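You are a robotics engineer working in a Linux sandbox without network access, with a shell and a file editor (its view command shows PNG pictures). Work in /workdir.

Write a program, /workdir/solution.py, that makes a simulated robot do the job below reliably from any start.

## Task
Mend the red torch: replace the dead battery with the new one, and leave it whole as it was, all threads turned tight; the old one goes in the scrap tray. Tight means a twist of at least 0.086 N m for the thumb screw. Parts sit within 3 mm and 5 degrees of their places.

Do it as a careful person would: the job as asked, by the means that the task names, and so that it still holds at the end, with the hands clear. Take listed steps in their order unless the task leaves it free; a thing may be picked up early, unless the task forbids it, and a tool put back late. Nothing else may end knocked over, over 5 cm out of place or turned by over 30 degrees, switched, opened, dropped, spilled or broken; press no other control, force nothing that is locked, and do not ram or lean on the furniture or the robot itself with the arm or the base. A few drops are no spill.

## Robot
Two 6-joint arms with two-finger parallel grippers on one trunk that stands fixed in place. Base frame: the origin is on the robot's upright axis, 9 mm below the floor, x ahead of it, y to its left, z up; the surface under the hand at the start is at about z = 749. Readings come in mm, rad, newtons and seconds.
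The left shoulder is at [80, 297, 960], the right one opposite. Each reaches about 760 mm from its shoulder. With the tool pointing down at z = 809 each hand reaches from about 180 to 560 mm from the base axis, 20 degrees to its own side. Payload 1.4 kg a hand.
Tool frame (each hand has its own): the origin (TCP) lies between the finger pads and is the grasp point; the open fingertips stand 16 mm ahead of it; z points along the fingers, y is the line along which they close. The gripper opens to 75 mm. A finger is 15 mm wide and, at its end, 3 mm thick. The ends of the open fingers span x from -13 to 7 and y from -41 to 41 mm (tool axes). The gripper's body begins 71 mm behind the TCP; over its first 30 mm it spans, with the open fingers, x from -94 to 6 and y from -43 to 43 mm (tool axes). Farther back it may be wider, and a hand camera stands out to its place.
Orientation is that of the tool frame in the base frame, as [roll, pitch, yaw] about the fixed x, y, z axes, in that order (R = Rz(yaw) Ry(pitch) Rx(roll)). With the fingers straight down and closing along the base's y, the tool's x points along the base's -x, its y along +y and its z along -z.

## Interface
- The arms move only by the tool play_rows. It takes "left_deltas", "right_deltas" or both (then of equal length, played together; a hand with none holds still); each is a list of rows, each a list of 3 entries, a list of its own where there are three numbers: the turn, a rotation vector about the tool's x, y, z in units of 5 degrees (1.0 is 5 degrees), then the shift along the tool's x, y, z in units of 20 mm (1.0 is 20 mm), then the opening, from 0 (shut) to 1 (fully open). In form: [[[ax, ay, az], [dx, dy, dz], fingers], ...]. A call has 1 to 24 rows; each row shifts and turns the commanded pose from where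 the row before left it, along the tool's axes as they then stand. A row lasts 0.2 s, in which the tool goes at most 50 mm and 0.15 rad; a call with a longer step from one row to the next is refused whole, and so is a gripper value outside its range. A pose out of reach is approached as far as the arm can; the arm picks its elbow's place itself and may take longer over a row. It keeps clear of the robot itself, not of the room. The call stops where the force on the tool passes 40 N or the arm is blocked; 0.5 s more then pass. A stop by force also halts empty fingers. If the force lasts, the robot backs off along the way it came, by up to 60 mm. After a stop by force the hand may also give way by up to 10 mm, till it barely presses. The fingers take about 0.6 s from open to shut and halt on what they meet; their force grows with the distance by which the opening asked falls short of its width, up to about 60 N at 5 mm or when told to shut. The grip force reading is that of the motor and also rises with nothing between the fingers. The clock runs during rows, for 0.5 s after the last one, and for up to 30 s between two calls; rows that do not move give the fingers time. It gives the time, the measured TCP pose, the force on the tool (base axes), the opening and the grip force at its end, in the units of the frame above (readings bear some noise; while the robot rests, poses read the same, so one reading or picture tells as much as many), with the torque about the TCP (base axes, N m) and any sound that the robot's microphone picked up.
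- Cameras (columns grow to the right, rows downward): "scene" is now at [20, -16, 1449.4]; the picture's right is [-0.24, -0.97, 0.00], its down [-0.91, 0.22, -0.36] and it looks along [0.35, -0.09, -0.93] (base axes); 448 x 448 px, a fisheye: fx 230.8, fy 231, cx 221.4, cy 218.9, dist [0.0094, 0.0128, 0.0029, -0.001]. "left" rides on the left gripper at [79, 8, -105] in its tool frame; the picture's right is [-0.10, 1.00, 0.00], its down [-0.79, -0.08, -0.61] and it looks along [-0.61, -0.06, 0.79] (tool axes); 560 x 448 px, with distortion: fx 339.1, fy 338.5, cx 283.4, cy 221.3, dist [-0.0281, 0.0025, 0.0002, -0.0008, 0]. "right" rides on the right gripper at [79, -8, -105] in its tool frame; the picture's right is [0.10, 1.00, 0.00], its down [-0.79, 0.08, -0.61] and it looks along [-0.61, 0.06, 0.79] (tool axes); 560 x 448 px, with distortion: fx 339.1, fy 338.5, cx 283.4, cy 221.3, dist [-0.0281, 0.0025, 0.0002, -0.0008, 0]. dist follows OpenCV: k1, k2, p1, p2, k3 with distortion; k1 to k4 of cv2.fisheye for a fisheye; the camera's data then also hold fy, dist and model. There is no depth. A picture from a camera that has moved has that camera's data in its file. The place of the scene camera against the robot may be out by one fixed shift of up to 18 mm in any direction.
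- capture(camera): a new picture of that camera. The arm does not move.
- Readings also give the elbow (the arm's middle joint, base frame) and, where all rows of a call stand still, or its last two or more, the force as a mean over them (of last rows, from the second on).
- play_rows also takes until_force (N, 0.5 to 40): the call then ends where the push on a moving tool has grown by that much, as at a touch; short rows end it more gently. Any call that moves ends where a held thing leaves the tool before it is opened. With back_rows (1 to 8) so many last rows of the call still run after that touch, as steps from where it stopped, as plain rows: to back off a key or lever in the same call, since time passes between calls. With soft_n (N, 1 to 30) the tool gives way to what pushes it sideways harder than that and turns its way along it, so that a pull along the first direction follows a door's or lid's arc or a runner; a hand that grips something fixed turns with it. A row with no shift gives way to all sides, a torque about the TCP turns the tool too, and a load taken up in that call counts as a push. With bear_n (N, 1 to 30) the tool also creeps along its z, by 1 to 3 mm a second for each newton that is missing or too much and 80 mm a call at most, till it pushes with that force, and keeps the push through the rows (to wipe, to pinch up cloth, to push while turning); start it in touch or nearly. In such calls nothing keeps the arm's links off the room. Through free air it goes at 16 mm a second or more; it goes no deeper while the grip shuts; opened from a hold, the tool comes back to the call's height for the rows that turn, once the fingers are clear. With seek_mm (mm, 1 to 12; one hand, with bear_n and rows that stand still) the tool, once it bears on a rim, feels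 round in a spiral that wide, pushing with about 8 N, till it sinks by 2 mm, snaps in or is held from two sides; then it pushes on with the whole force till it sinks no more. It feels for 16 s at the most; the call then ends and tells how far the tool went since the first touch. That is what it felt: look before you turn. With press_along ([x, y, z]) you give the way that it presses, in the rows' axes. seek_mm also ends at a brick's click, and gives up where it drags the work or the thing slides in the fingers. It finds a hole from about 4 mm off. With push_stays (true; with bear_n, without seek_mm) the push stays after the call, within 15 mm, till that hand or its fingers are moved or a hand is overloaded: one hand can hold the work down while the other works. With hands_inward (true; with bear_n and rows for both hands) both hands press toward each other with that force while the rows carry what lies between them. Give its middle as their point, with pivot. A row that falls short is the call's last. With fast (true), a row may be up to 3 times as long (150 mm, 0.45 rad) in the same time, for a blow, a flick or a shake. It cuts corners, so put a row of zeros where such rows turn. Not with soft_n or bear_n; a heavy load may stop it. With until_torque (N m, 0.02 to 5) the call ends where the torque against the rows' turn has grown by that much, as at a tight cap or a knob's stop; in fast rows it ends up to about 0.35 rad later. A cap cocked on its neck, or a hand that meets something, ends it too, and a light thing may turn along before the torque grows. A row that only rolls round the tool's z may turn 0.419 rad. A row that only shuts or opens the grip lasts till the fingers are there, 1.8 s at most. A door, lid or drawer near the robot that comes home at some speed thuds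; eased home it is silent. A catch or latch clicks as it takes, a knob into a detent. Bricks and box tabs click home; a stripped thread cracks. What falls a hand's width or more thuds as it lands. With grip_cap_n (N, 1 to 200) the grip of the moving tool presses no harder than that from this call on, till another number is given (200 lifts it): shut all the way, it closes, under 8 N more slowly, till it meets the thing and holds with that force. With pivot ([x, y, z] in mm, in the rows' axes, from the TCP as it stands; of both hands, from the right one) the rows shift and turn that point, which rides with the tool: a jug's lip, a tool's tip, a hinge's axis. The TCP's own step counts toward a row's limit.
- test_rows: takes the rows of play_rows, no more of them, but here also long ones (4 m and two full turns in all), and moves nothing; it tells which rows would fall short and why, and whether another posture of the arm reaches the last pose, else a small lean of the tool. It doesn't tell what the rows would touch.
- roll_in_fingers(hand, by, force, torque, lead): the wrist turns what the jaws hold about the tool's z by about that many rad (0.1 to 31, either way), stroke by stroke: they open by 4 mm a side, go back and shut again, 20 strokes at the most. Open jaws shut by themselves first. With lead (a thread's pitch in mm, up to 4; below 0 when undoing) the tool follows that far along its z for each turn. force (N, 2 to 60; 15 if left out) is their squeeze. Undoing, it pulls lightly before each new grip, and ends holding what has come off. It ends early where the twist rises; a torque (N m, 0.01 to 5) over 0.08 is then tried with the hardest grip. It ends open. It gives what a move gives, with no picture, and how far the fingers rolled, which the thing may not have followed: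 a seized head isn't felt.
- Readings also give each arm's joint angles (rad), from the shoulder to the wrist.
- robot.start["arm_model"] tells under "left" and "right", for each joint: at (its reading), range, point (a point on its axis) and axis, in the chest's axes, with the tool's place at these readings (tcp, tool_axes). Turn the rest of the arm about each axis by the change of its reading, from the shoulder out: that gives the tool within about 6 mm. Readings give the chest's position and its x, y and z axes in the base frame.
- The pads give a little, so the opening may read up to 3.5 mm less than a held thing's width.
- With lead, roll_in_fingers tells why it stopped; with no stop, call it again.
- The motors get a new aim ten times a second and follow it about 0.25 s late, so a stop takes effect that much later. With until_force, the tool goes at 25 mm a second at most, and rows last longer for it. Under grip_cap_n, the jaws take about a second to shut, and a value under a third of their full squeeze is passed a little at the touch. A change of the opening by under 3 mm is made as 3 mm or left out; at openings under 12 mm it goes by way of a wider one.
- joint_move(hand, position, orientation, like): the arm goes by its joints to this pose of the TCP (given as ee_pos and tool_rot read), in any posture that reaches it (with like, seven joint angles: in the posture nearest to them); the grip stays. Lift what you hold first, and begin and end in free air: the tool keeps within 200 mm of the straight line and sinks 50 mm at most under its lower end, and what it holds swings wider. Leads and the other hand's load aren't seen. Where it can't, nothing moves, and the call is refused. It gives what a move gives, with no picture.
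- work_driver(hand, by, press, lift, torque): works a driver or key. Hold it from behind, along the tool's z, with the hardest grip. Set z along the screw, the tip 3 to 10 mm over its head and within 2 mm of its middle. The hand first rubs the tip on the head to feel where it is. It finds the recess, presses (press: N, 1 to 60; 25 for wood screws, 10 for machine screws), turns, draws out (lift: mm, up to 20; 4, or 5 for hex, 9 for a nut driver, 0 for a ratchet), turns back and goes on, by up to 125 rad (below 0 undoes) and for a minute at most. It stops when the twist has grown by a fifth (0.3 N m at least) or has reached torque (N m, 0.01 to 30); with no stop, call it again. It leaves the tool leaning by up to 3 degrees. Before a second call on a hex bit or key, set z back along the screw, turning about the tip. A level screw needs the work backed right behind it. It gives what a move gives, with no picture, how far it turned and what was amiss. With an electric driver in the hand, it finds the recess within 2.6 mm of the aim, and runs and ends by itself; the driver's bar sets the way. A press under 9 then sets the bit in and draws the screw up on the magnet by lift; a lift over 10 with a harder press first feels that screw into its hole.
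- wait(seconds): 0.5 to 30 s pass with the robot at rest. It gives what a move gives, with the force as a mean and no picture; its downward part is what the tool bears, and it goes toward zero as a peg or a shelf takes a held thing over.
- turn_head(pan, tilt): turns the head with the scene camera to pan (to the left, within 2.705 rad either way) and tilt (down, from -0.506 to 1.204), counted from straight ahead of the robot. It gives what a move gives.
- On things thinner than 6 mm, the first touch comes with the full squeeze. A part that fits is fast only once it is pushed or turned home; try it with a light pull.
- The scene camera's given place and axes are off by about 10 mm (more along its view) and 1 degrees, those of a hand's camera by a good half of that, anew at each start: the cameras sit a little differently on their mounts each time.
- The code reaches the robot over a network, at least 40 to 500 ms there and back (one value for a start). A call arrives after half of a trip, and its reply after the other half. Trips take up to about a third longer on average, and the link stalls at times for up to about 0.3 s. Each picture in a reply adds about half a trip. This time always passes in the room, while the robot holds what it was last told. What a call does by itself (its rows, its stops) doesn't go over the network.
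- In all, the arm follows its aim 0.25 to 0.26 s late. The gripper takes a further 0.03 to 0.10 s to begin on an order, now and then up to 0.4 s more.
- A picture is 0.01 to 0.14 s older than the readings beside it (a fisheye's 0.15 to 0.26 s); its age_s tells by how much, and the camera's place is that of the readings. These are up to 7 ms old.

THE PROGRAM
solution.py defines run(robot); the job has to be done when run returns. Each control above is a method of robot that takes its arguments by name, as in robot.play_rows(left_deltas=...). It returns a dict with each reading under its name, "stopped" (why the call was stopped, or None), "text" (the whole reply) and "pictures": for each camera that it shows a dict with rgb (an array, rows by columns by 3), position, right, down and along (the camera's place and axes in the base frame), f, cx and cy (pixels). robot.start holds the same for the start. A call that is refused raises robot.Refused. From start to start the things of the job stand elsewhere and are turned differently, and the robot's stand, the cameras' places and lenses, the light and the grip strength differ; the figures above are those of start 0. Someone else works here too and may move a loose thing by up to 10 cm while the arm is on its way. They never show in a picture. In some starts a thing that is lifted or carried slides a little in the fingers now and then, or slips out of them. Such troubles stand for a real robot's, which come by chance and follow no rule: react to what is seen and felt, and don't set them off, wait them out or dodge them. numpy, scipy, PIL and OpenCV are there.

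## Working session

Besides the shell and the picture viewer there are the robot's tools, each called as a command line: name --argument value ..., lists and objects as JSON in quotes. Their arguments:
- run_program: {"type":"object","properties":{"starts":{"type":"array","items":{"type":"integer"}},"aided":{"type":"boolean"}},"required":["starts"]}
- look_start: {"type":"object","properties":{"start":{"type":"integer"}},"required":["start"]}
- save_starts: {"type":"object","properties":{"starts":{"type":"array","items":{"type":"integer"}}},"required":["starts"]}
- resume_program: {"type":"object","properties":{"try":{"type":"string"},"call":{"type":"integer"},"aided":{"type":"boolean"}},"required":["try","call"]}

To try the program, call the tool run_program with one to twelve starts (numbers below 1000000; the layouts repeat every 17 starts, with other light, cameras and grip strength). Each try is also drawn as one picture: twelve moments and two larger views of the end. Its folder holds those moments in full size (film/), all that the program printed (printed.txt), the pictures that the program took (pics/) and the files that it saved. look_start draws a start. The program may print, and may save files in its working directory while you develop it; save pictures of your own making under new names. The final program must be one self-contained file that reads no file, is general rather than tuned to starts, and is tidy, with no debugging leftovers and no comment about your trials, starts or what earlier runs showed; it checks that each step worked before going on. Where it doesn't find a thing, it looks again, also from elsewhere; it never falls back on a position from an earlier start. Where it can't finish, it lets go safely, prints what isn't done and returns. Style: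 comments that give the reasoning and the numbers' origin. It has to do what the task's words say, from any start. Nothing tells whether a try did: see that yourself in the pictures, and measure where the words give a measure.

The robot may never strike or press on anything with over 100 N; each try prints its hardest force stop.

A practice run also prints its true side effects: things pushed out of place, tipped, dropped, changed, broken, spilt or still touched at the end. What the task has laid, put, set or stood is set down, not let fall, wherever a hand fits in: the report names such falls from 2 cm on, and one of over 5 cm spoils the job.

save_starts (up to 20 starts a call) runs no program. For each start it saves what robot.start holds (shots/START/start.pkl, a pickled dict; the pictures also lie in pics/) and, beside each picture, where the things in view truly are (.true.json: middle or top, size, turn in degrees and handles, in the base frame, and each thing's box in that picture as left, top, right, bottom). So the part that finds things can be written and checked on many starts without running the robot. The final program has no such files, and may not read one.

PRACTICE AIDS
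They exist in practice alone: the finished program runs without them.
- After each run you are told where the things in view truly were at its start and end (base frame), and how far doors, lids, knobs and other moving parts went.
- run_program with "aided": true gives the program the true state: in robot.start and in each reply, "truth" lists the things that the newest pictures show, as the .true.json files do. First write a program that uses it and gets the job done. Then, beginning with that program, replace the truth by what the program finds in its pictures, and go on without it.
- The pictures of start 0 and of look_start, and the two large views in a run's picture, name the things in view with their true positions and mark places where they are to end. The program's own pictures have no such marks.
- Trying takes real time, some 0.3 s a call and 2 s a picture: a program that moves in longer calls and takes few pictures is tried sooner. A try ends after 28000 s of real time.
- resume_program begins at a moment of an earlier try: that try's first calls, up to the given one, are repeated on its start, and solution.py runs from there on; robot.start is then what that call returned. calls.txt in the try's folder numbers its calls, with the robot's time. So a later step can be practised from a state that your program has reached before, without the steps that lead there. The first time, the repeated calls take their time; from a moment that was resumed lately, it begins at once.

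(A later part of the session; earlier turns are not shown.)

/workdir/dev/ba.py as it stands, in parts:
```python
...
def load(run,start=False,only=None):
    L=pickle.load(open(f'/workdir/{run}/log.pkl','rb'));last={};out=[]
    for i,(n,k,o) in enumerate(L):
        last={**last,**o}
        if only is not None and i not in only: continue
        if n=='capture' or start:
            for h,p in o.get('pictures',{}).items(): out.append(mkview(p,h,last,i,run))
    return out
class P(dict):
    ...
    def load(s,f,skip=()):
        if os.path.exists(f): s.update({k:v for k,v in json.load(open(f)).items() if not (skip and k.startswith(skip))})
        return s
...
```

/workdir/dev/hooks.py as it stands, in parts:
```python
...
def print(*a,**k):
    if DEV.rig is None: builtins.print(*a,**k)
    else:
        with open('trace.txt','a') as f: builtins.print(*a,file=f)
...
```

```bash
cd /workdir && cat src/60_planning.py src/70_handling.py src/80_screws.py src/85_opening.py
```

```text
# ---------------------------------------------------------------------------------------------
# Planning which hand takes a part how, and where it puts it
# ---------------------------------------------------------------------------------------------

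class Move(NamedTuple):
    arm: Arm
    reach: np.ndarray  # the tool in the part's frame before the jaws shut
    grasp: np.ndarray  # and once they have turned the part square to them
    goal: np.ndarray


def grasp_pose(part, yaw, pitch, offset=0, skew=0, roll=0):
    x, z = part.grip
    z = max(z, 1.5 + 5.8 * np.sin(pitch * DEG))  # a leaning fingertip has one corner lower
    # A leaning pad trails behind its tip, so the tip goes that much further.
    ahead = min(part.shape.points[:, 2].max() - z, 20) / 2 * np.tan(pitch * DEG) - offset
    return (shift(x, 0, z) @ turn("z", yaw) @ shift(ahead) @ turn("x", roll) @ pointing(skew, pitch)
            @ shift(0, 0, -TIP))


def free_places(rig, name, kept):
    """Poses on the bare bench where a part has room all round, and what each costs."""
    belief = rig.belief
    x, y, yaw = (a.ravel() for a in np.meshgrid(np.arange(-380, 260, 20), np.arange(-270, 80, 20), np.arange(0, 360, 30)))
    poses = np.array([turn("z", a) for a in yaw])
    poses[:, 0, 3], poses[:, 1, 3] = x, y
    skin = belief.skin(name, name)
    skin = skin[np.unique(np.floor(skin[:, :2] / 12), axis=0, return_index=True)[1]]
    outlines = skin @ poses[:, :3, :3].transpose(0, 2, 1) + poses[:, None, :3, 3]
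    taken = [apply(inv(T), shape.skin) for shape, T in Space(belief, [name]).things]
    room, spare = (rig.bench.clearance(outlines, np.vstack(taken + more)).min(1) for more in ([], kept))
    cost = norm(np.c_[x, y] - PARTS[name].parking) / 200 + np.abs(wrap(yaw)) / 360 + ramp(room, 40, 18) + 3 * (spare < 25)
    order = np.argsort(cost)
    order = order[room[order] > 18]
    kept = order[np.unique(np.c_[x // 60, y // 60, yaw][order], axis=0, return_index=True)[1]]
    return poses[kept], cost[kept]


def plan(rig, name, goals=None, care=1):
    """The cheapest chain of moves that takes a part to one of the goals, or with none given to a
    free place. Where one grasp can't serve both ends, the part is set down on the way and taken
    anew. 'care' weighs how much an upright, central grasp matters at the goal."""
    belief, part = rig.belief, PARTS[name]
    here, seated = belief.pose(name), belief.parent[name] == "body"
    free, free_cost = free_places(rig, name, rig.bench.kept if goals is None else [])
    places = free if goals is None else np.concatenate([free, goals])

    # Columns are grasps. Rows are places, the first of them being the ways to reach for the part.
    styles = list(itertools.product((0, 180), range(0, 57, 4), part.offsets[:1 if seated else None]))
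    askew = [(0, 0)] if seated else list(itertools.product(range(-30, 31, 10), (0, -10, 10)))
    reaches = np.array([[grasp_pose(part, *style, *way) for style in styles] for way in askew])
    grasps = reaches[askew.index((0, 0))]
    tools = np.concatenate([here @ reaches, places[:, None] @ grasps])
    row = np.arange(len(tools))
    at_start, given = row < len(askew), row >= len(askew) + len(free)
    at_goal = ~at_start if goals is None else given
    awkward = np.array([pitch / 50 + offset / 30 for _, pitch, offset in styles])
    extra = np.r_[np.abs(askew) @ [1 / 12, 1 / 4], free_cost, np.zeros(given.sum())]
    cost = 0.5 + extra[:, None] + np.select([given, at_start & seated], [care, 8], 1)[:, None] * awkward
    room = np.hstack([arm.room(tools) for arm in rig.arms])
    cost = np.where(room > 0, np.tile(cost, 2) + ramp(room, 10, 0), np.inf)
    # At the torch the left hand comes from behind, where neither reflector nor handle hides its work.
    cost[given & (care > 1) | at_start & seated, len(styles):] += 2.5

    space = Space(belief, [name])

    @functools.lru_cache(maxsize=None)
    def clear(row, column):
        arm = rig.arms[column // len(styles)]
        points = hand_points(arm.hand, wide_open(part))
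        X, above_tips = apply(tools[row, column % len(styles)], points), points[:, 2] < 0
        nested = given[row] or at_start[row] and seated
        return (X[above_tips, 2].min() > 6 and HAND_ROOM.gap(apply(inv(rest_pose(rig.other(arm))), X)) > 20
                and space.gap(X[above_tips | (not nested)]) > 4
                and (not at_start[row] or part.shape.gap(apply(inv(here), X)) > 2))

    while True:
        to_go = np.where(at_goal, 0, np.inf)
        for _ in range(4):
            arriving = cost + np.where(at_start, np.inf, to_go)[:, None]
            leaving = cost + arriving.min(0)
            to_go = np.where(at_goal, 0, leaving.min(1))
        first = to_go[at_start].argmin()
        if np.isinf(to_go[first]):
            raise Trouble(f"no hand can take the {name} from where it is to where it has to go")
        chain = []
        while not at_goal[first]:
            column = leaving[first].argmin()
            chain.append((first, column, arriving[:, column].argmin()))
            first = chain[-1][2]
        blocked = [(row, column) for a, column, b in chain for row in (a, b) if not clear(row, column)]
        if not blocked:
            break
        cost[tuple(zip(*blocked))] = np.inf
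    dev_say("plan", name, *[(rig.arms[c // len(styles)].hand, styles[c % len(styles)], askew[a] if at_start[a] else '', round(room[a, c]), ff(to_vector(places[b - len(askew)])[[0, 1, 5]], 0)) for a, c, b in chain])  #DEV
    moves = []
    for a, column, b in chain:
        hand, style = divmod(column, len(styles))
        moves.append(Move(rig.arms[hand], reaches[a, style] if at_start[a] else grasps[style], grasps[style],
                          places[b - len(askew)]))
    return moves


def wide_open(part):
    return min(round(part.width + 32), FULL_OPENING)
# ---------------------------------------------------------------------------------------------
# Taking parts up and setting them down
# ---------------------------------------------------------------------------------------------

def unmoved(arm, name):
    """Looks whether a thing still is where it was. If it isn't, it is searched for."""
    belief = arm.belief
    before, picture = belief.pose(name), see(arm)
    if belief.parent[name] == "body":
        return True
    belief.loosen(name, LYING)
    if belief.fit(picture, [name], 0.55) < 0.55 and not spot(arm.rig, picture, name, belief.shape[name], before):
        find(arm.rig, name, belief.shape[name], before)
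        return False
    return norm(to_vector(inv(before) @ belief.pose(name))) < 8


def reach_for(rig, name, goals=None, care=1):
    """Plans a part's way and brings the open jaws round it. Returns the moves."""
    belief, part = rig.belief, PARTS[name]
    above = part.shape.points[:, 2].max() - part.grip[1] + 6
    for _ in range(6):
        moves = plan(rig, name, goals, care)
        arm, reach = moves[0][:2]
        go(arm, raised(belief.pose(name) @ reach, above + 28), wide_open(part))
        if unmoved(arm, name):
            arm.move(raised(belief.pose(name) @ reach, above))
            if unmoved(arm, name):
                arm.settle(raised(belief.pose(name) @ reach, above), 2)
                arm.settle(belief.pose(name) @ reach, 1)
                return moves
    raise Trouble(f"the {name} doesn't stay where it is seen")


def holding(arm):
    return abs(arm.opening - PARTS[arm.held].width) < 3


def take_hold(move, name, squeeze=None):
    """Shuts the jaws, which centre the part between them and turn it square."""
    arm, belief, part = move.arm, move.arm.belief, PARTS[name]
    arm.grip(0, squeeze or part.squeeze)
    if abs(arm.opening - part.width) > 3:
        arm.grip(wide_open(part))
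        raise Trouble(f"the jaws didn't get hold of the {name}")
    x, _, z = (belief.pose(name, arm.hand) @ move.reach)[:3, 3]
    belief.put(name, shift(x, 0, z) @ inv(move.grasp), spread([1.5, 0.2, 1], [0.3, 1, 0.3]), arm.hand)
    arm.held, belief.load[arm.hand] = name, part.weight


def watch(arm):
    """Looks at the torch and at how the held part sits in the fingers, where it may have slid."""
    belief, name = arm.belief, arm.held
    if holding(arm):
        picture = see(arm)
        for slide in (0.4, 4, 10):
            belief.loosen(name, slide * spread([1, 0, 1], [0, 1.5, 0]))
            if belief.fit(picture, [name], 0.55) >= 0.55:
                return
    raise Trouble(f"the {name} has slipped")


def let_go(arm, onto, sigma):
    """Opens the jaws with no strain left in the arm, so that the hand doesn't jump."""
    belief, name = arm.belief, arm.held
    belief.load[arm.hand] = 0.0
    arm.press(arm.pose, 0 * UP, 12)
    belief.attach(name, onto, sigma)
    arm.held = None
    arm.grip(min(arm.opening + 14, FULL_OPENING))
    arm.move(raised(arm.pose, 45))


def set_down(arm, goal):
    belief, name = arm.belief, arm.held
    go(arm, raised(goal, 42) @ inv(belief.value[name]))
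    watch(arm)
    T = goal @ inv(belief.value[name])
    arm.move(raised(T, 12), 15)
    belief.load[arm.hand] = 0.0
    arm.press(raised(T, -2), -1.0 * UP)
    if arm.pose[2, 3] > T[2, 3] + 6:
        raise Trouble(f"something is in the way under the {name}")
    let_go(arm, "cradle", LYING + spread(1, 1))
    if not unmoved(arm, name):
        print(f"The {name} has shifted since it was set down.")
# ---------------------------------------------------------------------------------------------
# The thumb screws. They stay in their holes in the cover, which later guides them back.
# ---------------------------------------------------------------------------------------------

class Knob:
    """Turns a thumb screw with the fingertips, in strokes as long as the wrist allows."""

    PITCH = 0.7  # M4

    def __init__(self, rig, name):
        self.belief, self.name = rig.belief, name
        choices = []
        for arm, self.lean in itertools.product(rig.arms, LEANS):
            yaws = bearing(self.belief.pose(name)[:3, 3] - arm.shoulder) + np.arange(-116, 117, 2.0)
            barred = np.flatnonzero(np.r_[True, arm.room(np.array([self.tool(yaw) for yaw in yaws])) < 4, True])
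            k = np.diff(barred).argmax()
            yaws = yaws[barred[k]:barred[k + 1] - 1]
            choices.append((2 * len(yaws) - self.lean - 25 * (arm is rig.right), arm, self.lean, yaws))
        _, self.arm, self.lean, yaws = max(choices, key=lambda choice: choice[0])
        if len(yaws) < 25:
            raise Trouble(f"no hand can turn the {name}")
        self.low, self.high = yaws[[0, -1]]
        self.turns = (self.high - self.low) / 360
        dev_say(name, self.arm.hand, self.lean, self.low, self.high)  #DEV

    def tool(self, yaw, height=0.0):
        """The pads, 4 mm from their ends, on the middle of the head. A lean brings the wrist, which
        stands beside the fingers' line, over the screw and so saves reach."""
        head = apply(self.belief.pose(self.name, "body"), (41 + height) * UP)
        return self.belief.pose("body") @ shift(*head) @ pointing(yaw, self.lean) @ shift(1, 0, 4 - TIP)

    def look(self):
        jolted(self.belief)
        self.belief.loosen(self.name, spread([0.1, 0.1, 0.5], 0.1))
        see(self.arm)

    def approach(self, yaw):
        go(self.arm, self.tool(yaw, 35), 40)
        self.look()
        self.arm.settle(self.tool(yaw), 1.5)

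    def stroke(self, start, end, squeeze):
        """Grips, turns, opens and goes back, all in one call. A light push keeps the torch from
        walking in its cradle."""
        yaws = np.linspace(start, end, int(abs(end - start) / 23.5) + 2)
        there = [self.tool(yaw, (yaw - start) / 360 * self.PITCH) for yaw in yaws]
        self.arm.drive([(there[0], 0 * UP, 30), (there[0], 0 * UP, 0)] + [(T, -2.5 * UP, 0) for T in there[1:-1]]
                       + [(there[-1], 0 * UP, 0)] + [(T, 0 * UP, 30) for T in there[::-1]], fast=True, grip_cap_n=squeeze)

    def is_free(self, yaw):
        """Tries to lift the screw by 9 mm. If it holds, that is a pull of only 3 N."""
        arm = self.arm
        arm.settle(self.tool(yaw), 1)
        arm.grip(0, 15)
        start = arm.pose
        arm.press(raised(start, 9), 0 * UP)
        rise = (arm.pose - start)[2, 3]
        dev_say("rise", rise)  #DEV
        arm.press(start, 0 * UP)
        arm.grip(30)
        return rise > 5.5


def undo_screw(rig, name):
    knob = Knob(rig, name)
    knob.approach(knob.low)
    for k in range(1, int(14 / knob.turns)):
        knob.stroke(knob.low, knob.high, 60 if k % 12 == 1 else 20)
        if k % 2 == 0:
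            knob.look()
            dev_say("at", k, knob.belief.pose(name, "body")[:3, 3], knob.belief.pose("body"))  #DEV
        if k * knob.turns > 3.6 and knob.is_free(knob.low):  # six turns of the thread are in the body
            return
    raise Trouble(f"the {name} doesn't come free")
# ---------------------------------------------------------------------------------------------
# Taking the torch apart
# ---------------------------------------------------------------------------------------------

def remove_cover(rig):
    """Lifting the cover prises the clip off the body's half of the handle; it stays on the cover's."""
    move = reach_for(rig, "cover")[0]
    arm = move.arm
    take_hold(move, "cover")
    arm.press(raised(arm.pose, 50), 0 * UP, 4)
    dev_true("body", "cover", "clip")  #DEV
    jolted(rig.belief)
    watch(arm)
    dev_true("body", "cover", "clip")  #DEV
    set_down(arm, move.goal)


def remove_lamp(rig):
    move = reach_for(rig, "lamp")[0]
    arm = move.arm
    take_hold(move, "lamp")
    arm.press(raised(arm.pose, 25), 0 * UP, 4)
    jolted(rig.belief)
    watch(arm)
    dev_true("body", "lamp")  #DEV
    set_down(arm, move.goal)


def remove_keeper(rig):
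    """The keeper's peg holds more than the torch weighs, so it is rocked off like a tooth while
    the fingertips press on the battery."""
    belief = rig.belief
    move = reach_for(rig, "keeper")[0]
    arm = move.arm
    T = raised(belief.pose("keeper") @ move.grasp, -2.5)
    arm.press(T, -8 * UP, jaws=27)
    take_hold(move, "keeper", 200)
    pivot = belief.pose("body") @ PARTS["keeper"].seat
    heard = len(rig.sounds)
    for angle in (5, 9, -6, 14):
        arm.press(pivot @ turn("y", -angle) @ inv(pivot) @ T, -8 * UP)
        if "pop" in " ".join(rig.sounds[heard:]):
            break
    arm.press(T, 0 * UP)
    arm.press(raised(T, 25), 0 * UP, 4)
    jolted(belief)
    watch(arm)
    dev_true("body", "keeper")  #DEV
    set_down(arm, move.goal)


def hold_down(arm):
    """Presses the body into its cradle with the shut fingertips, beside the other hand."""
    belief, other = arm.belief, arm.rig.other(arm)
    body, space, points = belief.pose("body"), Space(belief, []), hand_points(arm.hand, 0)
    other_hand = gripper(other.hand, round(other.opening), False)

    def merit(T):
        X = apply(T, points)
        apart = min(other_hand.gap(apply(inv(raised(other.pose, h)), X)) for h in (0, 20, 40))
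        return min(arm.room(T), apart, 3 * space.gap(X[points[:, 2] < -10]), 18)

    places = [apply(body, p) for p in ((22, 2, 14), (-88, -7, 14))]  # on the bulkhead, on the pillar
    T = max((shift(*p) @ pointing(bearing(p - arm.shoulder) + swing, 58) @ turn("z", roll) @ shift(0, 0, -TIP)
             for p in places for swing in (0, 15, -15, 30, -30, 45, -45) for roll in (90, -90)), key=merit)
    dev_say("hold", merit(T), T)  #DEV
    if merit(T) < 5:
        raise Trouble("there is no room to hold the torch down")
    away = raised(T @ shift(0, 0, -70), 40)
    arm.travel(away, 0)
    see(arm)
    arm.move(raised(T, 14))
    see(arm)
    arm.settle(raised(T, 8), 1.5)
    arm.press(T, -12 * UP)
    return T, away


def remove_battery(rig, goals):
    belief = rig.belief
    move = reach_for(rig, "dead battery", goals)[0]
    arm, helper = move.arm, rig.other(move.arm)
    take_hold(move, "dead battery")
    held, away = hold_down(helper)
    T = arm.pose
    for h in (10, 20, 30, 45):
        arm.press(raised(T, h), 0 * UP, 4)
    helper.press(raised(held, 12), 0 * UP, 15)
    helper.move(away)
    jolted(belief)
    watch(arm)
    dev_true("body", "dead")  #DEV
    set_down(arm, move.goal)
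```

```bash
cd /workdir && cat dev/hooks.py dev/lib.py dev/build.py dev/tr.sh dev/pics.py dev/x_open.py dev/reach.py dev/scr.py; ls runs | tail -20; ls shots | head -30
```

```text
# development hooks
import pickle, os, base64, zlib, traceback, time
np.set_printoptions(precision=2, suppress=True, linewidth=200)
class DEV:
    log=[]; n=0; verbose=True; truth={}; snaps={}; draw=True; out='.'; t0=time.time(); torch=None; rig=None
import builtins
def print(*a,**k):
    if DEV.rig is None: builtins.print(*a,**k)
    else:
        with open('trace.txt','a') as f: builtins.print(*a,file=f)
def ff(v,d=1): return ' '.join(f'{x:.{d}f}' for x in v)
def dev_truth(reply):
    for t in reply.get('truth') or []:
        if 'centre' in t: DEV.truth[t['name']]=t
    if DEV.torch is None and 'case cover' in DEV.truth:
        t=DEV.truth['case cover'];DEV.torch=shift(*t['centre'][:2],t['foot_top_z'][0])@turn('z',t['yaw'])@shift(0,-14.5,-40)
def dev_state(b):
    d=dict(b.__dict__);d['shape']={n:[k for k,v in globals().items() if v is s][0] for n,s in b.shape.items()}
    return pickle.dumps(d)
def dev_restore(b,blob):
    d=pickle.loads(blob);d['shape']={n:globals().get(k,SCREW) for n,k in d['shape'].items()};b.__dict__.update(d)
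def dev_call(rig,control,k,o):
    DEV.n+=1;dev_truth(o);o=dict(o);o['n']=DEV.n
    o['pictures']={c:{a:(None if a=='rgb' else v) for a,v in p.items()}|{'key':p['rgb'][200,200:208].tobytes()} for c,p in (o.get('pictures') or {}).items()}
    if control=='capture': o['belief']=zlib.compress(dev_state(rig.belief))
    else: o['arms']={a.hand:(a.command,a.lag,a.pose) for a in rig.arms}
    DEV.log.append((control,k,o))
    if control=='capture' or not DEV.verbose: return
    for h in [h for h in SIDE if h+'_deltas' in k or k.get('hand')==h] or ['left']:
        a=getattr(rig,h);T=a.pose;R=a.base[:3,:3];r=rig.readings
        e=Rotation.from_matrix((T@turn('y',180))[:3,:3]).as_euler('ZYX',degrees=True)*[1,-1,1]
        extra={a:b for a,b in o.items() if not a.startswith(('left','right','chest','head','clock','text','pictures','truth','stopped in','stops so','arms')) and b is not None and a!='n'}
        opt=' '.join(f'{a}={b}' for a,b in k.items() if not a.endswith('deltas') and a!='hand')
        print(f"{DEV.n} t{r['clock']:.0f} {h[0].upper()}{len(k.get(h+'_deltas',[])) or control} {opt} tip[{ff(apply(T,TIP*UP))}] r[{ff(e)}] push[{ff(a.push)}] Mz{r[h+'_moment'][2]} o{r[h+'_opening']} g{r[h+'_grip_force']:.0f}",extra or '')
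def dev_spot(name,L):
    if DEV.verbose: print('   spot',name,'; '.join(f'{s:.2f} [{ff(T[:3,3],0)} {yaw_of(T):.0f}]' for s,T in L[:3]))
def dev_fit(b,pic,names,m,d,share,enough):
    found,poses,z=m.found,m.poses,m.z
    if m.count<8:
        if DEV.verbose: print("   fit: not in view",names[0])
        return
    if DEV.verbose: print(f"   fit {DEV.n}{pic.camera[0]} {share:.2f}{'' if share>=enough else ' NO'} z{norm(z):.1f}",'; '.join(f"{n} {e.agreement(T):.2f}/{len(e)}"+(f" [{ff(x)}]" if i==0 else '') for i,(n,e,T,x) in enumerate(zip(names,found,poses,d.reshape(-1,6)))))
    if not DEV.draw: return
    s=2
    if not hasattr(pic,'im'): pic.im=cv2.resize(np.clip(255*(np.maximum(pic.rgb[...,::-1],0)/255.)**.8,0,255).astype(np.uint8),None,fx=s,fy=s,interpolation=cv2.INTER_CUBIC);pic.n=DEV.n
    for E,T in zip(found,poses):
        if not len(E): continue
        r,t,_=E.residuals(T,2.);u=(pic.project(apply(T,E.points))+.5)*s-.5
        for a,m,c in zip(u,r,t):
            cv2.circle(pic.im,tuple(np.rint(a*16).astype(int)),16,(255,0,255) if share<enough else (0,255,0) if abs(m)<.6 and c>.12 else (0,255,255) if abs(m)<1.2 and c>.12 else (255,128,0),-1,cv2.LINE_AA,4)
    cv2.imwrite(f'{DEV.out}/fit_{pic.n:04d}.jpg',pic.im[::-1,::-1],[cv2.IMWRITE_JPEG_QUALITY,80])
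def dev_save():
    pickle.dump(DEV.log,open('log.pkl','wb'));pickle.dump(DEV.snaps,open('snaps.pkl','wb'))
def dev_snap(tag=''):
    rig=DEV.rig
    if rig is None: return
    print('== SNAP',DEV.n,tag,f'({time.time()-DEV.t0:.0f} s)')
    if DEV.n in DEV.snaps: return
    DEV.snaps[DEV.n]=zlib.compress(pickle.dumps((dev_state(rig.belief),{h:{k:v for k,v in getattr(rig,h).__dict__.items() if k not in('rig','belief')} for h in SIDE},rig.readings|{'pictures':{}},DEV.torch,rig.bench.__dict__)))
def dev_resume(rig,resume):
    st,arms,readings,DEV.torch,rig.bench.__dict__=pickle.loads(zlib.decompress(base64.b64decode(resume[1])));DEV.n=resume[0]
    dev_restore(rig.belief,st)
    for h in SIDE: getattr(rig,h).__dict__.update(arms[h])
def dev_say(*a): print('   >',*[ff(x) if isinstance(x,np.ndarray) and x.ndim==1 else ff(to_vector(x)) if isinstance(x,np.ndarray) else round(float(x),2) if isinstance(x,(float,np.floating)) else x for x in a])
def dev_true(*names):
    if DEV.rig is None: return
    for t in DEV.rig.readings.get('truth') or []:
        if 'centre' in t and any(n in t['name'] for n in names):
            T=inv(DEV.torch)@shift(*t['centre']);print('    true',t['name'],ff(T[:3,3]),'yaw',round(wrap(t.get('yaw',0)-yaw_of(DEV.torch))),'tilt',t.get('tilt'),ff(np.array(t.get('foot_top_z',[0,0]))-DEV.torch[2,3],0))
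def run(robot):
    rig=DEV.rig=Rig(robot);DEV.log.append(('start',{},dict(robot.start)))
    try:
        if RESUME: dev_resume(rig,RESUME)
        dev_truth(robot.start)
        main(rig,rig.belief,rig.left,rig.right)
    except Exception as e: builtins.print("FAILED",repr(e));print(traceback.format_exc()[-900:])
    finally: dev_snap('end');dev_save()
"""development: the program's own code, and the pictures of a run with the belief at that time"""
import sys,glob,json,pickle,zlib,cv2,numpy as np
for f in sorted(glob.glob('/workdir/src/*.py')): exec(compile(open(f).read(),f,'exec'))
exec(open('/workdir/dev/hooks.py').read());DEV.draw=False;DEV.out='/tmp'
def rundir(run):
    r,_,s=run.partition('_');return sorted(glob.glob(f'/workdir/runs/{r}_start{s or "*"}'))[0]
class V: pass
def views(run,ns=None):
    out=[];d0=rundir(run);L=[(k,o) for n,k,o in pickle.load(open(d0+'/log.pkl','rb')) if n=='capture']
    files={}
    if not os.path.exists(d0+'/keys.pkl'):
        for f in glob.glob(d0+'/pics/*.png'): files[cv2.imread(f)[200,200:208,::-1].tobytes()]=f
        try: pickle.dump(files,open(d0+'/keys.pkl','wb'))
        except Exception: pass
    else: files=pickle.load(open(d0+'/keys.pkl','rb'))
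    for k,o in L:
        if ns is None or o['n'] in ns:
            v=V();v.h=k['camera'];d=dict(o['pictures'][v.h]);d['rgb']=cv2.imread(files[d['key']])[...,::-1]
            v.pic=Picture(d,v.h);v.raw=d['rgb'];v.i=o['n'];v.run=run;v.truth=o.get('truth')
            v.b=Belief();dev_restore(v.b,zlib.decompress(o['belief']));out.append(v)
    return out
def truth(s):
    T={}
    for c in ('scene','left','right'):
        for t in json.load(open(f'/workdir/shots/{s}/pics/000_{c}.true.json'))['things']:
            if 'centre' in t: T[t['name']]=t
    return T
def torchframe(s):
    t=truth(s)['case cover'];return shift(*t['centre'][:2],t['foot_top_z'][0])@turn('z',t['yaw'])@shift(0,-14.5,-40)
BAT=[(267,1,-66),(221,39,-113),(196,71,39),(97,123,-6),(213,32,98),(248,114,179),(163,147,-16),(222,-7,-36),(-1,133,39),(248,20,131),(232,173,-61),(173,90,110),(218,79,148),(220,128,46),(254,42,-172),(223,-13,-17),(144,142,159)]
def fake(s):
    r=V();r.start=pickle.load(open(f'/workdir/shots/{s}/start.pkl','rb'));rig=Rig(r);b=rig.belief;T=torchframe(s);t=truth(s)['scrap tray']
    add(b,'cradle',CRADLE,T,LYING,None);add(b,'body',BODY,shift(0,0,SPLIT),LYING)
    for n in list(PARTS)[:4]: add(b,n,PARTS[n].shape,PARTS[n].seat,LYING,'body')
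    add(b,'clip',CLIP,CLIP_SEAT,LYING,'cover')
    for n in SCREWS: add(b,n,SCREW,SCREWS[n],LYING,'cover')
    add(b,'tray',TRAY,inv(T)@shift(*t['centre'][:2],T[2,3])@turn('z',t['yaw']),LYING)
    add(b,'new battery',BATTERY,shift(*BAT[s][:2])@turn('z',BAT[s][2]),LYING)
    g=rig.bench.grid;rig.bench.votes=1.*((g[...,1]>-235)&(g[...,0]>-340)&~((abs(g[...,0]+209)<45)&(abs(g[...,1]-95)<20)))
    return rig
def loadsnap(run,n):
    d=rundir(run);r=V();blob=pickle.load(open(d+'/snaps.pkl','rb'))[n];r.start=pickle.loads(zlib.decompress(blob))[2];rig=Rig(r);dev_resume(rig,(n,base64.b64encode(blob)));return rig
"""build.py final | build.py script.py [run call]"""
import sys,glob,pickle,base64,re
parts=[open(f).read().rstrip('\n')+'\n' for f in sorted(glob.glob('/workdir/src/*.py'))]
s='\n\n'.join(parts)
if sys.argv[1]=='final':
    s=''.join(l for l in s.splitlines(True) if not l.rstrip().endswith('#DEV'))
else:
    s+='\n'+open('/workdir/dev/hooks.py').read()
    r=None
    if len(sys.argv)>2:
        d=glob.glob(f'/workdir/runs/{sys.argv[2]}*')[0];n=int(sys.argv[3]);r=(n,base64.b64encode(pickle.load(open(d+'/snaps.pkl','rb'))[n]).decode())
    s+=f'RESUME={r!r}\n'+open(sys.argv[1]).read()
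open('/workdir/solution.py','w').write(s)
compile(s,'solution.py','exec')
#!/bin/bash
# tr.sh 031_0 from to [width]
d=/workdir/runs/${1%_*}_start${1#*_}
awk -v a=$2 -v b=$3 '/^[0-9]+ t/{n=$1} /^   fit [0-9]/{n=$2+0} n>=a&&n<=b' $d/trace.txt | sed -E 's/; (front|rear) screw [0-9.]+\/[0-9]+//g; s/; the commanded pose.*//; s/grip_cap_n/cap/; s/ Mz-?0\.0[0-9]?//' | cut -c1-${4:-170}
"""pics.py run n1 n2 ... [-s scale] [-c cols] [--crop x0 y0 x1 y1 (upright picture)] [-f]"""
from lib import *
import argparse
a=argparse.ArgumentParser();a.add_argument('run');a.add_argument('ns',nargs='*',type=int);a.add_argument('-c',type=int,default=2);a.add_argument('-s',type=float,default=1);a.add_argument('--crop',type=int,nargs=4);a.add_argument('-g',type=float,default=.8);a.add_argument('-f',action='store_true')
a=a.parse_args();d=rundir(a.run);L=[]
for v in views(a.run,a.ns or None):
    n=v.i;im=(255*(v.raw[::-1,::-1,::-1]/255.)**a.g).astype('u1');k=1
    if a.f and glob.glob(f'{d}/fit_{n:04d}.jpg'): im=cv2.imread(f'{d}/fit_{n:04d}.jpg');k=2
    if a.crop: im=im[k*a.crop[1]:k*a.crop[3],k*a.crop[0]:k*a.crop[2]]
    im=cv2.resize(im,None,fx=a.s/k,fy=a.s/k,interpolation=cv2.INTER_CUBIC if a.s>k else cv2.INTER_AREA);cv2.putText(im,f'{n}{v.h[0]}',(3,14),0,.5,(0,255,255),1);L.append(im)
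a.c=min(a.c,len(L))
while len(L)%a.c: L.append(L[0]*0)
cv2.imwrite('/workdir/dev/m.png',np.vstack([np.hstack(L[i:i+a.c]) for i in range(0,len(L),a.c)]))
def main(rig,b,L,R):
    survey(rig)
    find(rig,'tray',TRAY,shift(190,-60,0));dev_true('tray');dev_say(b.pose('tray'))
    find(rig,'new battery',BATTERY,shift(170,60,0));dev_true('new');dev_say(b.pose('new battery'));dev_snap('surveyed')
    tray=[b.pose('tray')@shift(0,0,4)@turn('z',a) for a in (0,180)];seat=[b.pose('body')@BATTERY_SEAT]
    rig.bench.kept=[apply(m.goal,BATTERY.skin) for m in plan(rig,'dead battery',tray)+plan(rig,'new battery',seat,8)]
    for n in SCREWS: undo_screw(rig,n);dev_snap(n)
    remove_cover(rig);dev_snap('cover');remove_lamp(rig);dev_snap('lamp');remove_keeper(rig);dev_snap('keeper');remove_battery(rig,tray);dev_snap('battery')
    while norm(b.pose('dead battery','tray')[:2,3])>25:
        m=reach_for(rig,'dead battery',tray)[0];take_hold(m,'dead battery');set_down(m.arm,m.goal);dev_true('dead')
    dev_snap('scrapped')
    while len(plan(rig,'new battery',seat,8))>1:
        m=reach_for(rig,'new battery',seat,8)
        if len(m)==1: break
        m=m[0];take_hold(m,'new battery');set_down(m.arm,m.goal);dev_true('new')
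from lib import *
import lib
def say(*a): builtins.print(a[1][:5],*[f"{m[0][0]}{m[1]}{m[2] if any(m[2]) else ''}r{m[3]}@{m[4]}".replace(', ',',') for m in a[2:]],end='; ')
for s in map(int,sys.argv[1:]) if sys.argv[1:] else range(17):
    rig=fake(s);b=rig.belief;t=time.time();print('\n',s,'rest',*[round(float(a.room(rest_pose(a)))) for a in rig.arms],end=' ')
    try:
        tray=[b.pose('tray')@shift(0,0,4)@turn('z',a) for a in (0,180)];seat=[b.pose('body')@BATTERY_SEAT]
        lib.dev_say=lambda *a:0
        rig.bench.kept=[apply(m.goal,BATTERY.skin) for m in plan(rig,'dead battery',tray)+plan(rig,'new battery',seat,8)]
        for n in ('cover','lamp','keeper','dead battery'):
            lib.dev_say=say if n[0] in 'cd' else lambda *a:0
            m=plan(rig,n,tray if n[0]=='d' else None);b.put(n,m[-1].goal,LYING,'cradle')
        plan(rig,'new battery',seat,8)
    except Trouble as e: print(e)
from lib import *
run=sys.argv[1];L=pickle.load(open(rundir(run)+'/log.pkl','rb'));T=torchframe(int(run.split('_')[1])%17);last={}
for n,k,o in L:
    s=''
    for t in o.get('truth') or []:
        if 'screw' in t['name'] and 'centre' in t:
            p=apply(inv(T),t['centre']);w='rear' if p[0]<-30 else 'front';key=(t['foot_top_z'][0],t['yaw'])
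            if last.get(w)!=key: s+=f" {w} z{t['foot_top_z'][0]-T[2,3]:.0f} yaw{t['yaw']:.0f} t{t['tilt']}"
            last[w]=key
    if s: print(o.get('n'),s,end=' |')
030_start2
030_start5
031_start0
031_start10
031_start2
032_start0
033_start10
034_start10
035_start10
036_start10
037_start10
038_start10
039_start10
040_start10
041_start10
042_start10
043_start10
044_start10
045_start10
046_start0
0
1
10
11
12
13
14
15
16
2
3
4
5
6
7
8
9
```

```bash
cd /workdir && cat runs/046_start0/printed.txt | head -40; ls runs/046_start0 runs/046_start0/pics | head -60; python3 -c "
import json,glob
for s in range(17):
    for f in sorted(glob.glob(f'shots/{s}/pics/*scene*.true.json')):
        d=json.load(open(f))
        if s==0: print(json.dumps(d)[:3000])
"
```

```text
runs/046_start0:
calls.txt
film
film.png
fit_0024.jpg
fit_0026.jpg
fit_0030.jpg
fit_0032.jpg
fit_0036.jpg
keys.pkl
log.pkl
pics
printed.txt
snaps.pkl
solution.py
trace.txt

runs/046_start0/pics:
029_left.json
029_left.png
032_left.json
032_left.png
034_left.json
034_left.png
037_left.json
037_left.png
040_left.json
040_left.png
042_left.json
042_left.png
045_left.json
045_left.png
047_left.json
047_left.png
{"time_s": 0.0, "things": [{"name": "new battery", "centre": [600.0, -52.0, 764.0], "size": [94.0, 44.0, 30.0], "yaw": -117.0, "tilt": 0, "foot_top_z": [749.0, 779.0]}, {"name": "case cover", "centre": [442.0, 164.0, 809.0], "size": [228.0, 107.0, 39.0], "yaw": -51.0, "tilt": 0, "foot_top_z": [789.0, 828.0], "box": [106, 162, 165, 225]}, {"name": "grip clip", "centre": [456.0, 222.0, 793.0], "size": [52.0, 18.0, 22.0], "yaw": -51.0, "tilt": 0, "foot_top_z": [782.0, 804.0], "box": [112, 184, 127, 201]}, {"name": "thumb screw", "centre": [366.0, 234.0, 808.0], "size": [18.0, 18.0, 45.0], "yaw": -51.0, "tilt":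 0, "foot_top_z": [785.0, 830.0]}, {"name": "scrap tray", "top": [459.0, -76.0, 753.0], "size": [125.0, 80.0], "yaw": -51.0}, {"name": "torch body", "centre": [442.0, 164.0, 786.0], "size": [228.0, 107.0, 72.0], "yaw": -51.0, "tilt": 0, "foot_top_z": [750.0, 822.0], "box": [111, 182, 166, 226]}, {"name": "scrap tray", "centre": [459.0, -76.0, 762.0], "size": [135.0, 90.0, 25.0], "yaw": -51.0, "tilt": 0, "foot_top_z": [749.0, 774.0], "box": [182, 177, 214, 197]}, {"name": "leaflet", "centre": [694.0, 335.0, 882.0], "size": [420.0, 193.0, 265.0], "yaw": -57.0, "tilt": 0, "foot_top_z": [749.0, 1015.0], "box": [16, 66, 156, 206]}, {"name": "brown mailer right lid wing", "centre": [196.0, 575.0, 751.0], "handles": [[218.0, 564.0, 751.0]], "moves": "turns", "axis": [-0.77, -0.63, 0.0], "pivot": [180.0, 592.0, 751.0], "now": 0.0, "shut_open": [90.0, 0.0], "box": [39, 274, 50, 285]}]}
```

```bash
cd /workdir && cat dev/fit_tray.py; sed -n 1,113p dev/ba.py; tail -22 runs/046_start0/solution.py | cut -c1-220; cat runs/046_start0/trace.txt | cut -c1-150
```

```text
from lib import *
pm=BOTH
def rounded(a,b,r,n=4):
    t=np.linspace(0,np.pi/2,n)
    return [(sx*(a-r+r*np.cos(u)),sy*(b-r+r*np.sin(u))) for sx in pm for sy in pm for u in t]
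def tray(p):
    h=p('H',25,2)
    return [Solid([(x,y,h) for x,y in rounded(*p.vec('top',[67.5,45,8],2))]+[(x,y,0) for x,y in rounded(*p.vec('foot',[66,43.5,8],2))],METAL,1,1)]
def battery(p):
    x=p.vec('bx',[-45.4,33.1,45.5],[.01,1,1]);w=pm*p('bw',22,1);z=[0,p('bh',28.4,1)]
    return [box(x[:2],w,z,YELLOW,1,1),box(x[1:],w,z,DARK,1,0)]
shapes=dict(tray=tray,battery=battery,cradle=lambda p:CRADLE.solids)
VS=views('021',[254,265,273,275,279,298,300,302])
for v in VS:
    v.o=round(v.b.opening[v.h]);shapes[f'g{v.h}{v.o}']=lambda p,o=v.o,h=v.h:gripper(h,o,False).solids
    v.C=v.b.pose('table',v.h+' camera');v.G=v.b.pose(v.h,v.h+' camera')
def scene(p,v):
    T=v.G@p.pose(f'v{v.i}',3,1)@inv(v.G)@v.C
    return [(f'g{v.h}{v.o}',v.G),('tray',T@shift(196,-125)@p.pose('trayP',[4,4,0],[0,0,1])),('battery',T@shift(267,1)@turn('z',-66)@p.pose('batP',[4,4,0],[0,0,1]))]
p=P()
for reach,w in ((14,[7,5,4]),(10,[5,4,3]),(7,[3,2,2]),(5,[2,1.5]),(4,[1.5,1,1])): adjust(p,shapes,scene,VS,reach,w)
p.show()
tile([draw(v,1.1) for v in VS if v.i in (254,275,298,300,302,273)],3)
"""development: fit shape parameters and camera poses to many pictures"""
import sys,pickle,glob,os,json,numpy as np
for f in ('10_geometry','20_shapes','30_pictures'): exec(open(f'/workdir/src/{f}.py').read())
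np.set_printoptions(precision=2,suppress=True,linewidth=170)
def toolpose(o,h):
    T=shift(*o[h+'_ee_pos']);T[:3,:3]=Rotation.from_euler('xyz',o[h+'_tool_rot']).as_matrix();return T
class V: pass
def mkview(pic,h,last,i,run=''):
    v=V();v.pic=Picture(pic);v.raw=pic['rgb'];v.h=h;v.i=i;v.run=run;v.last={k:x for k,x in last.items() if k!='pictures'}
    if h!='scene':
        v.tool=toolpose(last,h);v.q=np.delete(last[h+'_joint angles'],2);v.open=last[h+'_opening']
    return v
def load(run,start=False,only=None):
    L=pickle.load(open(f'/workdir/{run}/log.pkl','rb'));last={};out=[]
    for i,(n,k,o) in enumerate(L):
        last={**last,**o}
        if only is not None and i not in only: continue
        if n=='capture' or start:
            for h,p in o.get('pictures',{}).items(): out.append(mkview(p,h,last,i,run))
    return out
class P(dict):
    """parameters: p(name, initial, sigma)"""
    def __init__(s): s.sig={};s.mean={};s.used=set()
    def __call__(s,n,v=0.,sig=2.):
        if n not in s.sig: s.setdefault(n,float(v));s.mean[n]=float(v);s.sig[n]=sig
        s.used.add(n);return s[n]
    def vec(s,n,v,sig):
        sig=np.broadcast_to(sig,len(v))
        return np.array([s(f'{n}.{i}',a,b) if b>0 else a for i,(a,b) in enumerate(zip(v,sig))],float)
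    def pose(s,n,t,r): return from_vector(s.vec(n,[0]*6,np.r_[np.broadcast_to(t,3),np.broadcast_to(r,3)]))
    def track(s,f,*a):
        s.used=set();r=f(s,*a);return r,sorted(s.used)
    def show(s,skip=('v',),only=None):
        g={}
        for n in s.sig:
            if not n.startswith(skip) and (only is None or n.startswith(only)): g.setdefault(n.split('.')[0],[]).append('%.2f'%s[n]+('?' if s.sd.get(n,9)>0.5*s.sig[n] else ''))
        print('; '.join(k+' '+','.join(v) for k,v in g.items()))
    def save(s,f): json.dump(dict(s),open(f,'w'))
    def load(s,f,skip=()):
        if os.path.exists(f): s.update({k:v for k,v in json.load(open(f)).items() if not (skip and k.startswith(skip))})
        return s
def adjust(p,shapes,scenef,views,reach,widths,spacing=4,free=None):
    """shapes: name -> f(p) list of solids; scenef(p,view) -> list of (shape name, T cam<-shape)"""
    S={};dep={}
    for n,f in shapes.items():
        so,dep[n]=p.track(f);S[n]=Shape(so)
    for v in views:
        sc,v.dep=p.track(scenef,v);v.scene=[(S[n],T) for n,T in sc];v.names=[n for n,T in sc]
        v.E=[Edges(v.pic,s,T,v.scene,spacing).search(reach) for s,T in v.scene]
    names=[n for n in p.sig if free is None or n.startswith(free)];idx={n:i for i,n in enumerate(names)}
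    pts=lambda n:np.vstack([s.points for s in shapes[n](p)])
    for w in widths:
        H=np.diag([1/p.sig[n]**2 for n in names]);g=np.array([(p[n]-p.mean[n])/p.sig[n]**2 for n in names])
        X={n:pts(n) for n in shapes};dX={}
        for n in shapes:
            dX[n]={}
            for k in dep[n]:
                if k in idx: p[k]+=1e-3;dX[n][k]=(pts(n)-X[n])*1e3;p[k]-=1e-3
        st=[]
        for v in views:
            sc=scenef(p,v);d={}
            for k in v.dep:
                if k in idx:
                    p[k]+=1e-3;d[k]=[];
                    for a,b in zip(sc,scenef(p,v)):
                        D=inv(a[1])@b[1];d[k].append(np.r_[D[:3,3],np.array([D[2,1],D[0,2],D[1,0]])/DEG]*1e3)
                    p[k]-=1e-3
            for m,((n,T),E) in enumerate(zip(sc,v.E)):
                if not len(E): continue
                i,j,s=E.source;E.points=X[n][i]*s+X[n][j]*(1-s)
                r,t,J=E.residuals(T,w);W=t*E.weight/1.0**2
                cols={}
                for k in d: cols[k]=J@d[k][m]
                for k,D in dX[n].items(): cols[k]=cols.get(k,0)+((D[i]*s+D[j]*(1-s))*J[:,:3]).sum(1)
                st.append(np.c_[r,W,E.weight])
                if not cols: continue
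                ii=[idx[k] for k in cols];A=np.array(list(cols.values())).T
                H[np.ix_(ii,ii)]+=A.T@(A*W[:,None]);g[ii]+=A.T@(W*r)
        dx=-np.linalg.solve(H,g)
        for n,x in zip(names,dx): p[n]+=x
    p.sd=dict(zip(names,np.sqrt(np.diag(np.linalg.inv(H)))))
    st=np.vstack(st);print('reach',reach,'n',len(st),'wrms %.3f'%np.sqrt((st[:,0]**2*st[:,1]).sum()/st[:,1].sum()),'meanW %.3f'%(st[:,1].sum()/st[:,2].sum()))
    for v in views: v.scene=[(S[n],T) for n,T in scenef(p,v)]
def coarse(p,shapes,scenef,v,keys,ranges,which=None):
    S={n:Shape(f(p)) for n,f in shapes.items()};sc=scenef(p,v);scene=[(S[n],T) for n,T in sc]
    G=np.array(list(itertools.product(*ranges)));x0=[p[k] for k in keys];poses=[]
    for g in G:
        for k,a,b in zip(keys,x0,g): p[k]=a+b
        poses.append([T for n,T in scenef(p,v)])
    poses=np.array(poses);tot=0;w=0
    for m,(s,T) in enumerate(scene):
        if which and sc[m][0] not in which: continue
        E=Edges(v.pic,s,T,scene,8)
        if len(E): tot=tot+E.match(poses[:,m])*E.weight.sum();w+=E.weight.sum()
    b=np.argmax(tot)
    for k,a,x in zip(keys,x0,G[b]): p[k]=a+(x if w else 0)
    return G[b],np.max(tot)/max(w,1e-9)
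def draw(v,s=2,crop=None,g=0.8,rot=True):
    x0,y0,x1,y1=crop or (0,0,*v.pic.size)
    im=cv2.resize((255*(v.raw[y0:y1,x0:x1,::-1]/255.)**g).astype(np.uint8),None,fx=s,fy=s,interpolation=cv2.INTER_CUBIC)
    for E,(sh,T) in zip(v.E,v.scene):
        if not len(E): continue
        r,t,_=E.residuals(T,2.);u=(v.pic.project(apply(T,E.points))-[x0,y0]+.5)*s-.5
        for a,b,c in zip(u,r,t):
            cv2.circle(im,tuple(np.rint(a*16).astype(int)),12 if s<2 else 18,(0,255,0) if abs(b)<.6 and c>.12 else (0,255,255) if abs(b)<1.5 and c>.1 else (255,128,0),-1,cv2.LINE_AA,4)
    if rot: im=im[::-1,::-1].copy()
    cv2.putText(im,f'{v.run[-8:]} {v.i}{v.h[0]}',(3,12),0,0.45,(0,255,255),1)
    return im
def tile(L,c,f='/workdir/dev/m.png'):
    H=max(i.shape[0] for i in L);W=max(i.shape[1] for i in L)
    L=[cv2.copyMakeBorder(i,0,H-i.shape[0],0,W-i.shape[1],0) for i in L]
    while len(L)%c: L.append(L[0]*0)
    cv2.imwrite(f,np.vstack([np.hstack(L[i:i+c]) for i in range(0,len(L),c)]))
    st,arms,readings,DEV.torch,rig.bench.__dict__=pickle.loads(zlib.decompress(base64.b64decode(resume[1])));DEV.n=resume[0]
    dev_restore(rig.belief,st)
    for h in SIDE: getattr(rig,h).__dict__.update(arms[h])
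def dev_say(*a): print('   >',*[ff(x) if isinstance(x,np.ndarray) and x.ndim==1 else ff(to_vector(x)) if isinstance(x,np.ndarray) else round(float(x),2) if isinstance(x,(float,np.floating)) else x for x in a])
def dev_true(*names):
    if DEV.rig is None: return
    for t in DEV.rig.readings.get('truth') or []:
        if 'centre' in t and any(n in t['name'] for n in names):
            T=inv(DEV.torch)@shift(*t['centre']);print('    true',t['name'],ff(T[:3,3]),'yaw',round(wrap(t.get('yaw',0)-yaw_of(DEV.torch))),'tilt',t.get('tilt'),ff(np.array(t.get('foot_top_z',[0,0]))-DEV.torch[2,3],0))
def run(robot):
    rig=DEV.rig=Rig(robot);DEV.log.append(('start',{},dict(robot.start)))
    try:
        if RESUME: dev_resume(rig,RESUME)
        dev_truth(robot.start)
        main(rig,rig.belief,rig.left,rig.right)
    except Exception as e: builtins.print("FAILED",repr(e));print(traceback.format_exc()[-900:])
    finally: dev_snap('end');dev_save()
RESUME=(22, 'eJzsvAk01e33OEpmmclchMyZiYPPNs+ZpwiZ53kmoYiQIVOmylTRQIg66TxEhiZjiqJBKClKSqKu3v6n77r/9e/9veve3/3fd617n7WOZZ+zz3P28zx7f/b8JJGLamWRbCFJIi+8zkDy10goEM2iiHINiPQs+PkvpXuYq0eAZ0EWe1BkYEislIt7cJinVGBkQISva1iYa2xBFp1
def main(rig,b,L,R):
    for yaw,p,h in ((0,0,50),(60,0,50),(120,0,50),(-50,0,50),(60,-15,70),(170,0,60),(60,0,110)):
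        T=shift(-209,95,h)@pointing(yaw,p)@shift(-25,0,-TIP);dev_say(L.room(T))
        if L.room(T)>0: go(L,T,75);see(L)
   > 40.74
23 t53 L15  tip[-185.4 93.5 46.8] r[0.2 -0.2 -0.1] push[0.2 -0.4 2.4] Mz0.06 o75.0 g0 
   fit 24l 0.80 z1.9 cradle 0.84/89 [-0.6 1.8 -1.0 0.2 -0.1 -0.0]; body 0.92/25; cover 0.55/38; clip 0.76/33; front screw 0.00/0; rear screw 0.00/0
   > 40.8
25 t56 L9  tip[-196.5 116.4 51.1] r[59.9 0.1 -0.2] push[-0.2 0.1 -0.7] Mz-0.09 o75.0 g0 
   fit 26l 0.75 z1.1 cradle 0.75/87 [-0.7 -0.3 -0.8 0.2 0.1 -0.0]; body 0.81/31; cover 0.63/34; clip 0.83/13; front screw 0.00/0; rear screw 0.00/0
   > 43.32
27 t59 L9  tip[-221.8 118.8 50.1] r[119.8 -0.1 0.3] push[0.3 0.3 -0.6] Mz-0.01 o75.0 g0 
   fit: not in view cradle
   > 15.51
29 t65 L23  tip[-192.5 75.4 50.4] r[-49.9 0.2 0.0] push[-0.1 0.3 -0.5] Mz0.01 o75.0 g0 
   fit 30l 0.83 z1.2 cradle 0.82/173 [0.7 0.6 0.7 0.1 -0.1 0.0]; body 1.00/14; cover 0.77/16; clip 0.00/0; front screw 0.00/0; rear screw 0.00/0
   > 17.02
31 t69 L16  tip[-197.7 116.9 63.7] r[60.2 -14.9 0.2] push[0.1 -0.1 0.0] Mz-0.03 o75.0 g0 
   fit 32l 0.79 z1.3 cradle 0.83/137 [-1.1 -0.3 -0.4 -0.1 0.2 -0.1]; body 0.59/32; cover 0.85/39; clip 0.85/21; front screw 0.00/0; rear screw 0.00/0
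   > 23.39
33 t74 L15  tip[-233.6 99.2 60.2] r[170.0 -0.1 0.1] push[0.0 0.0 -0.2] Mz-0.04 o75.0 g0 
   fit: not in view cradle
   > 28.93
35 t78 L15  tip[-198.5 116.3 109.6] r[60.1 0.0 0.2] push[0.1 -0.2 0.4] Mz0.04 o75.0 g0 
   fit 36l 0.86 z1.6 cradle 0.82/119 [-0.3 -1.3 0.0 -0.2 0.1 -0.1]; body 0.90/41; cover 0.81/49; clip 0.95/48; front screw 0.00/0; rear screw 0.00/0
== SNAP 36 end (42 s)
```

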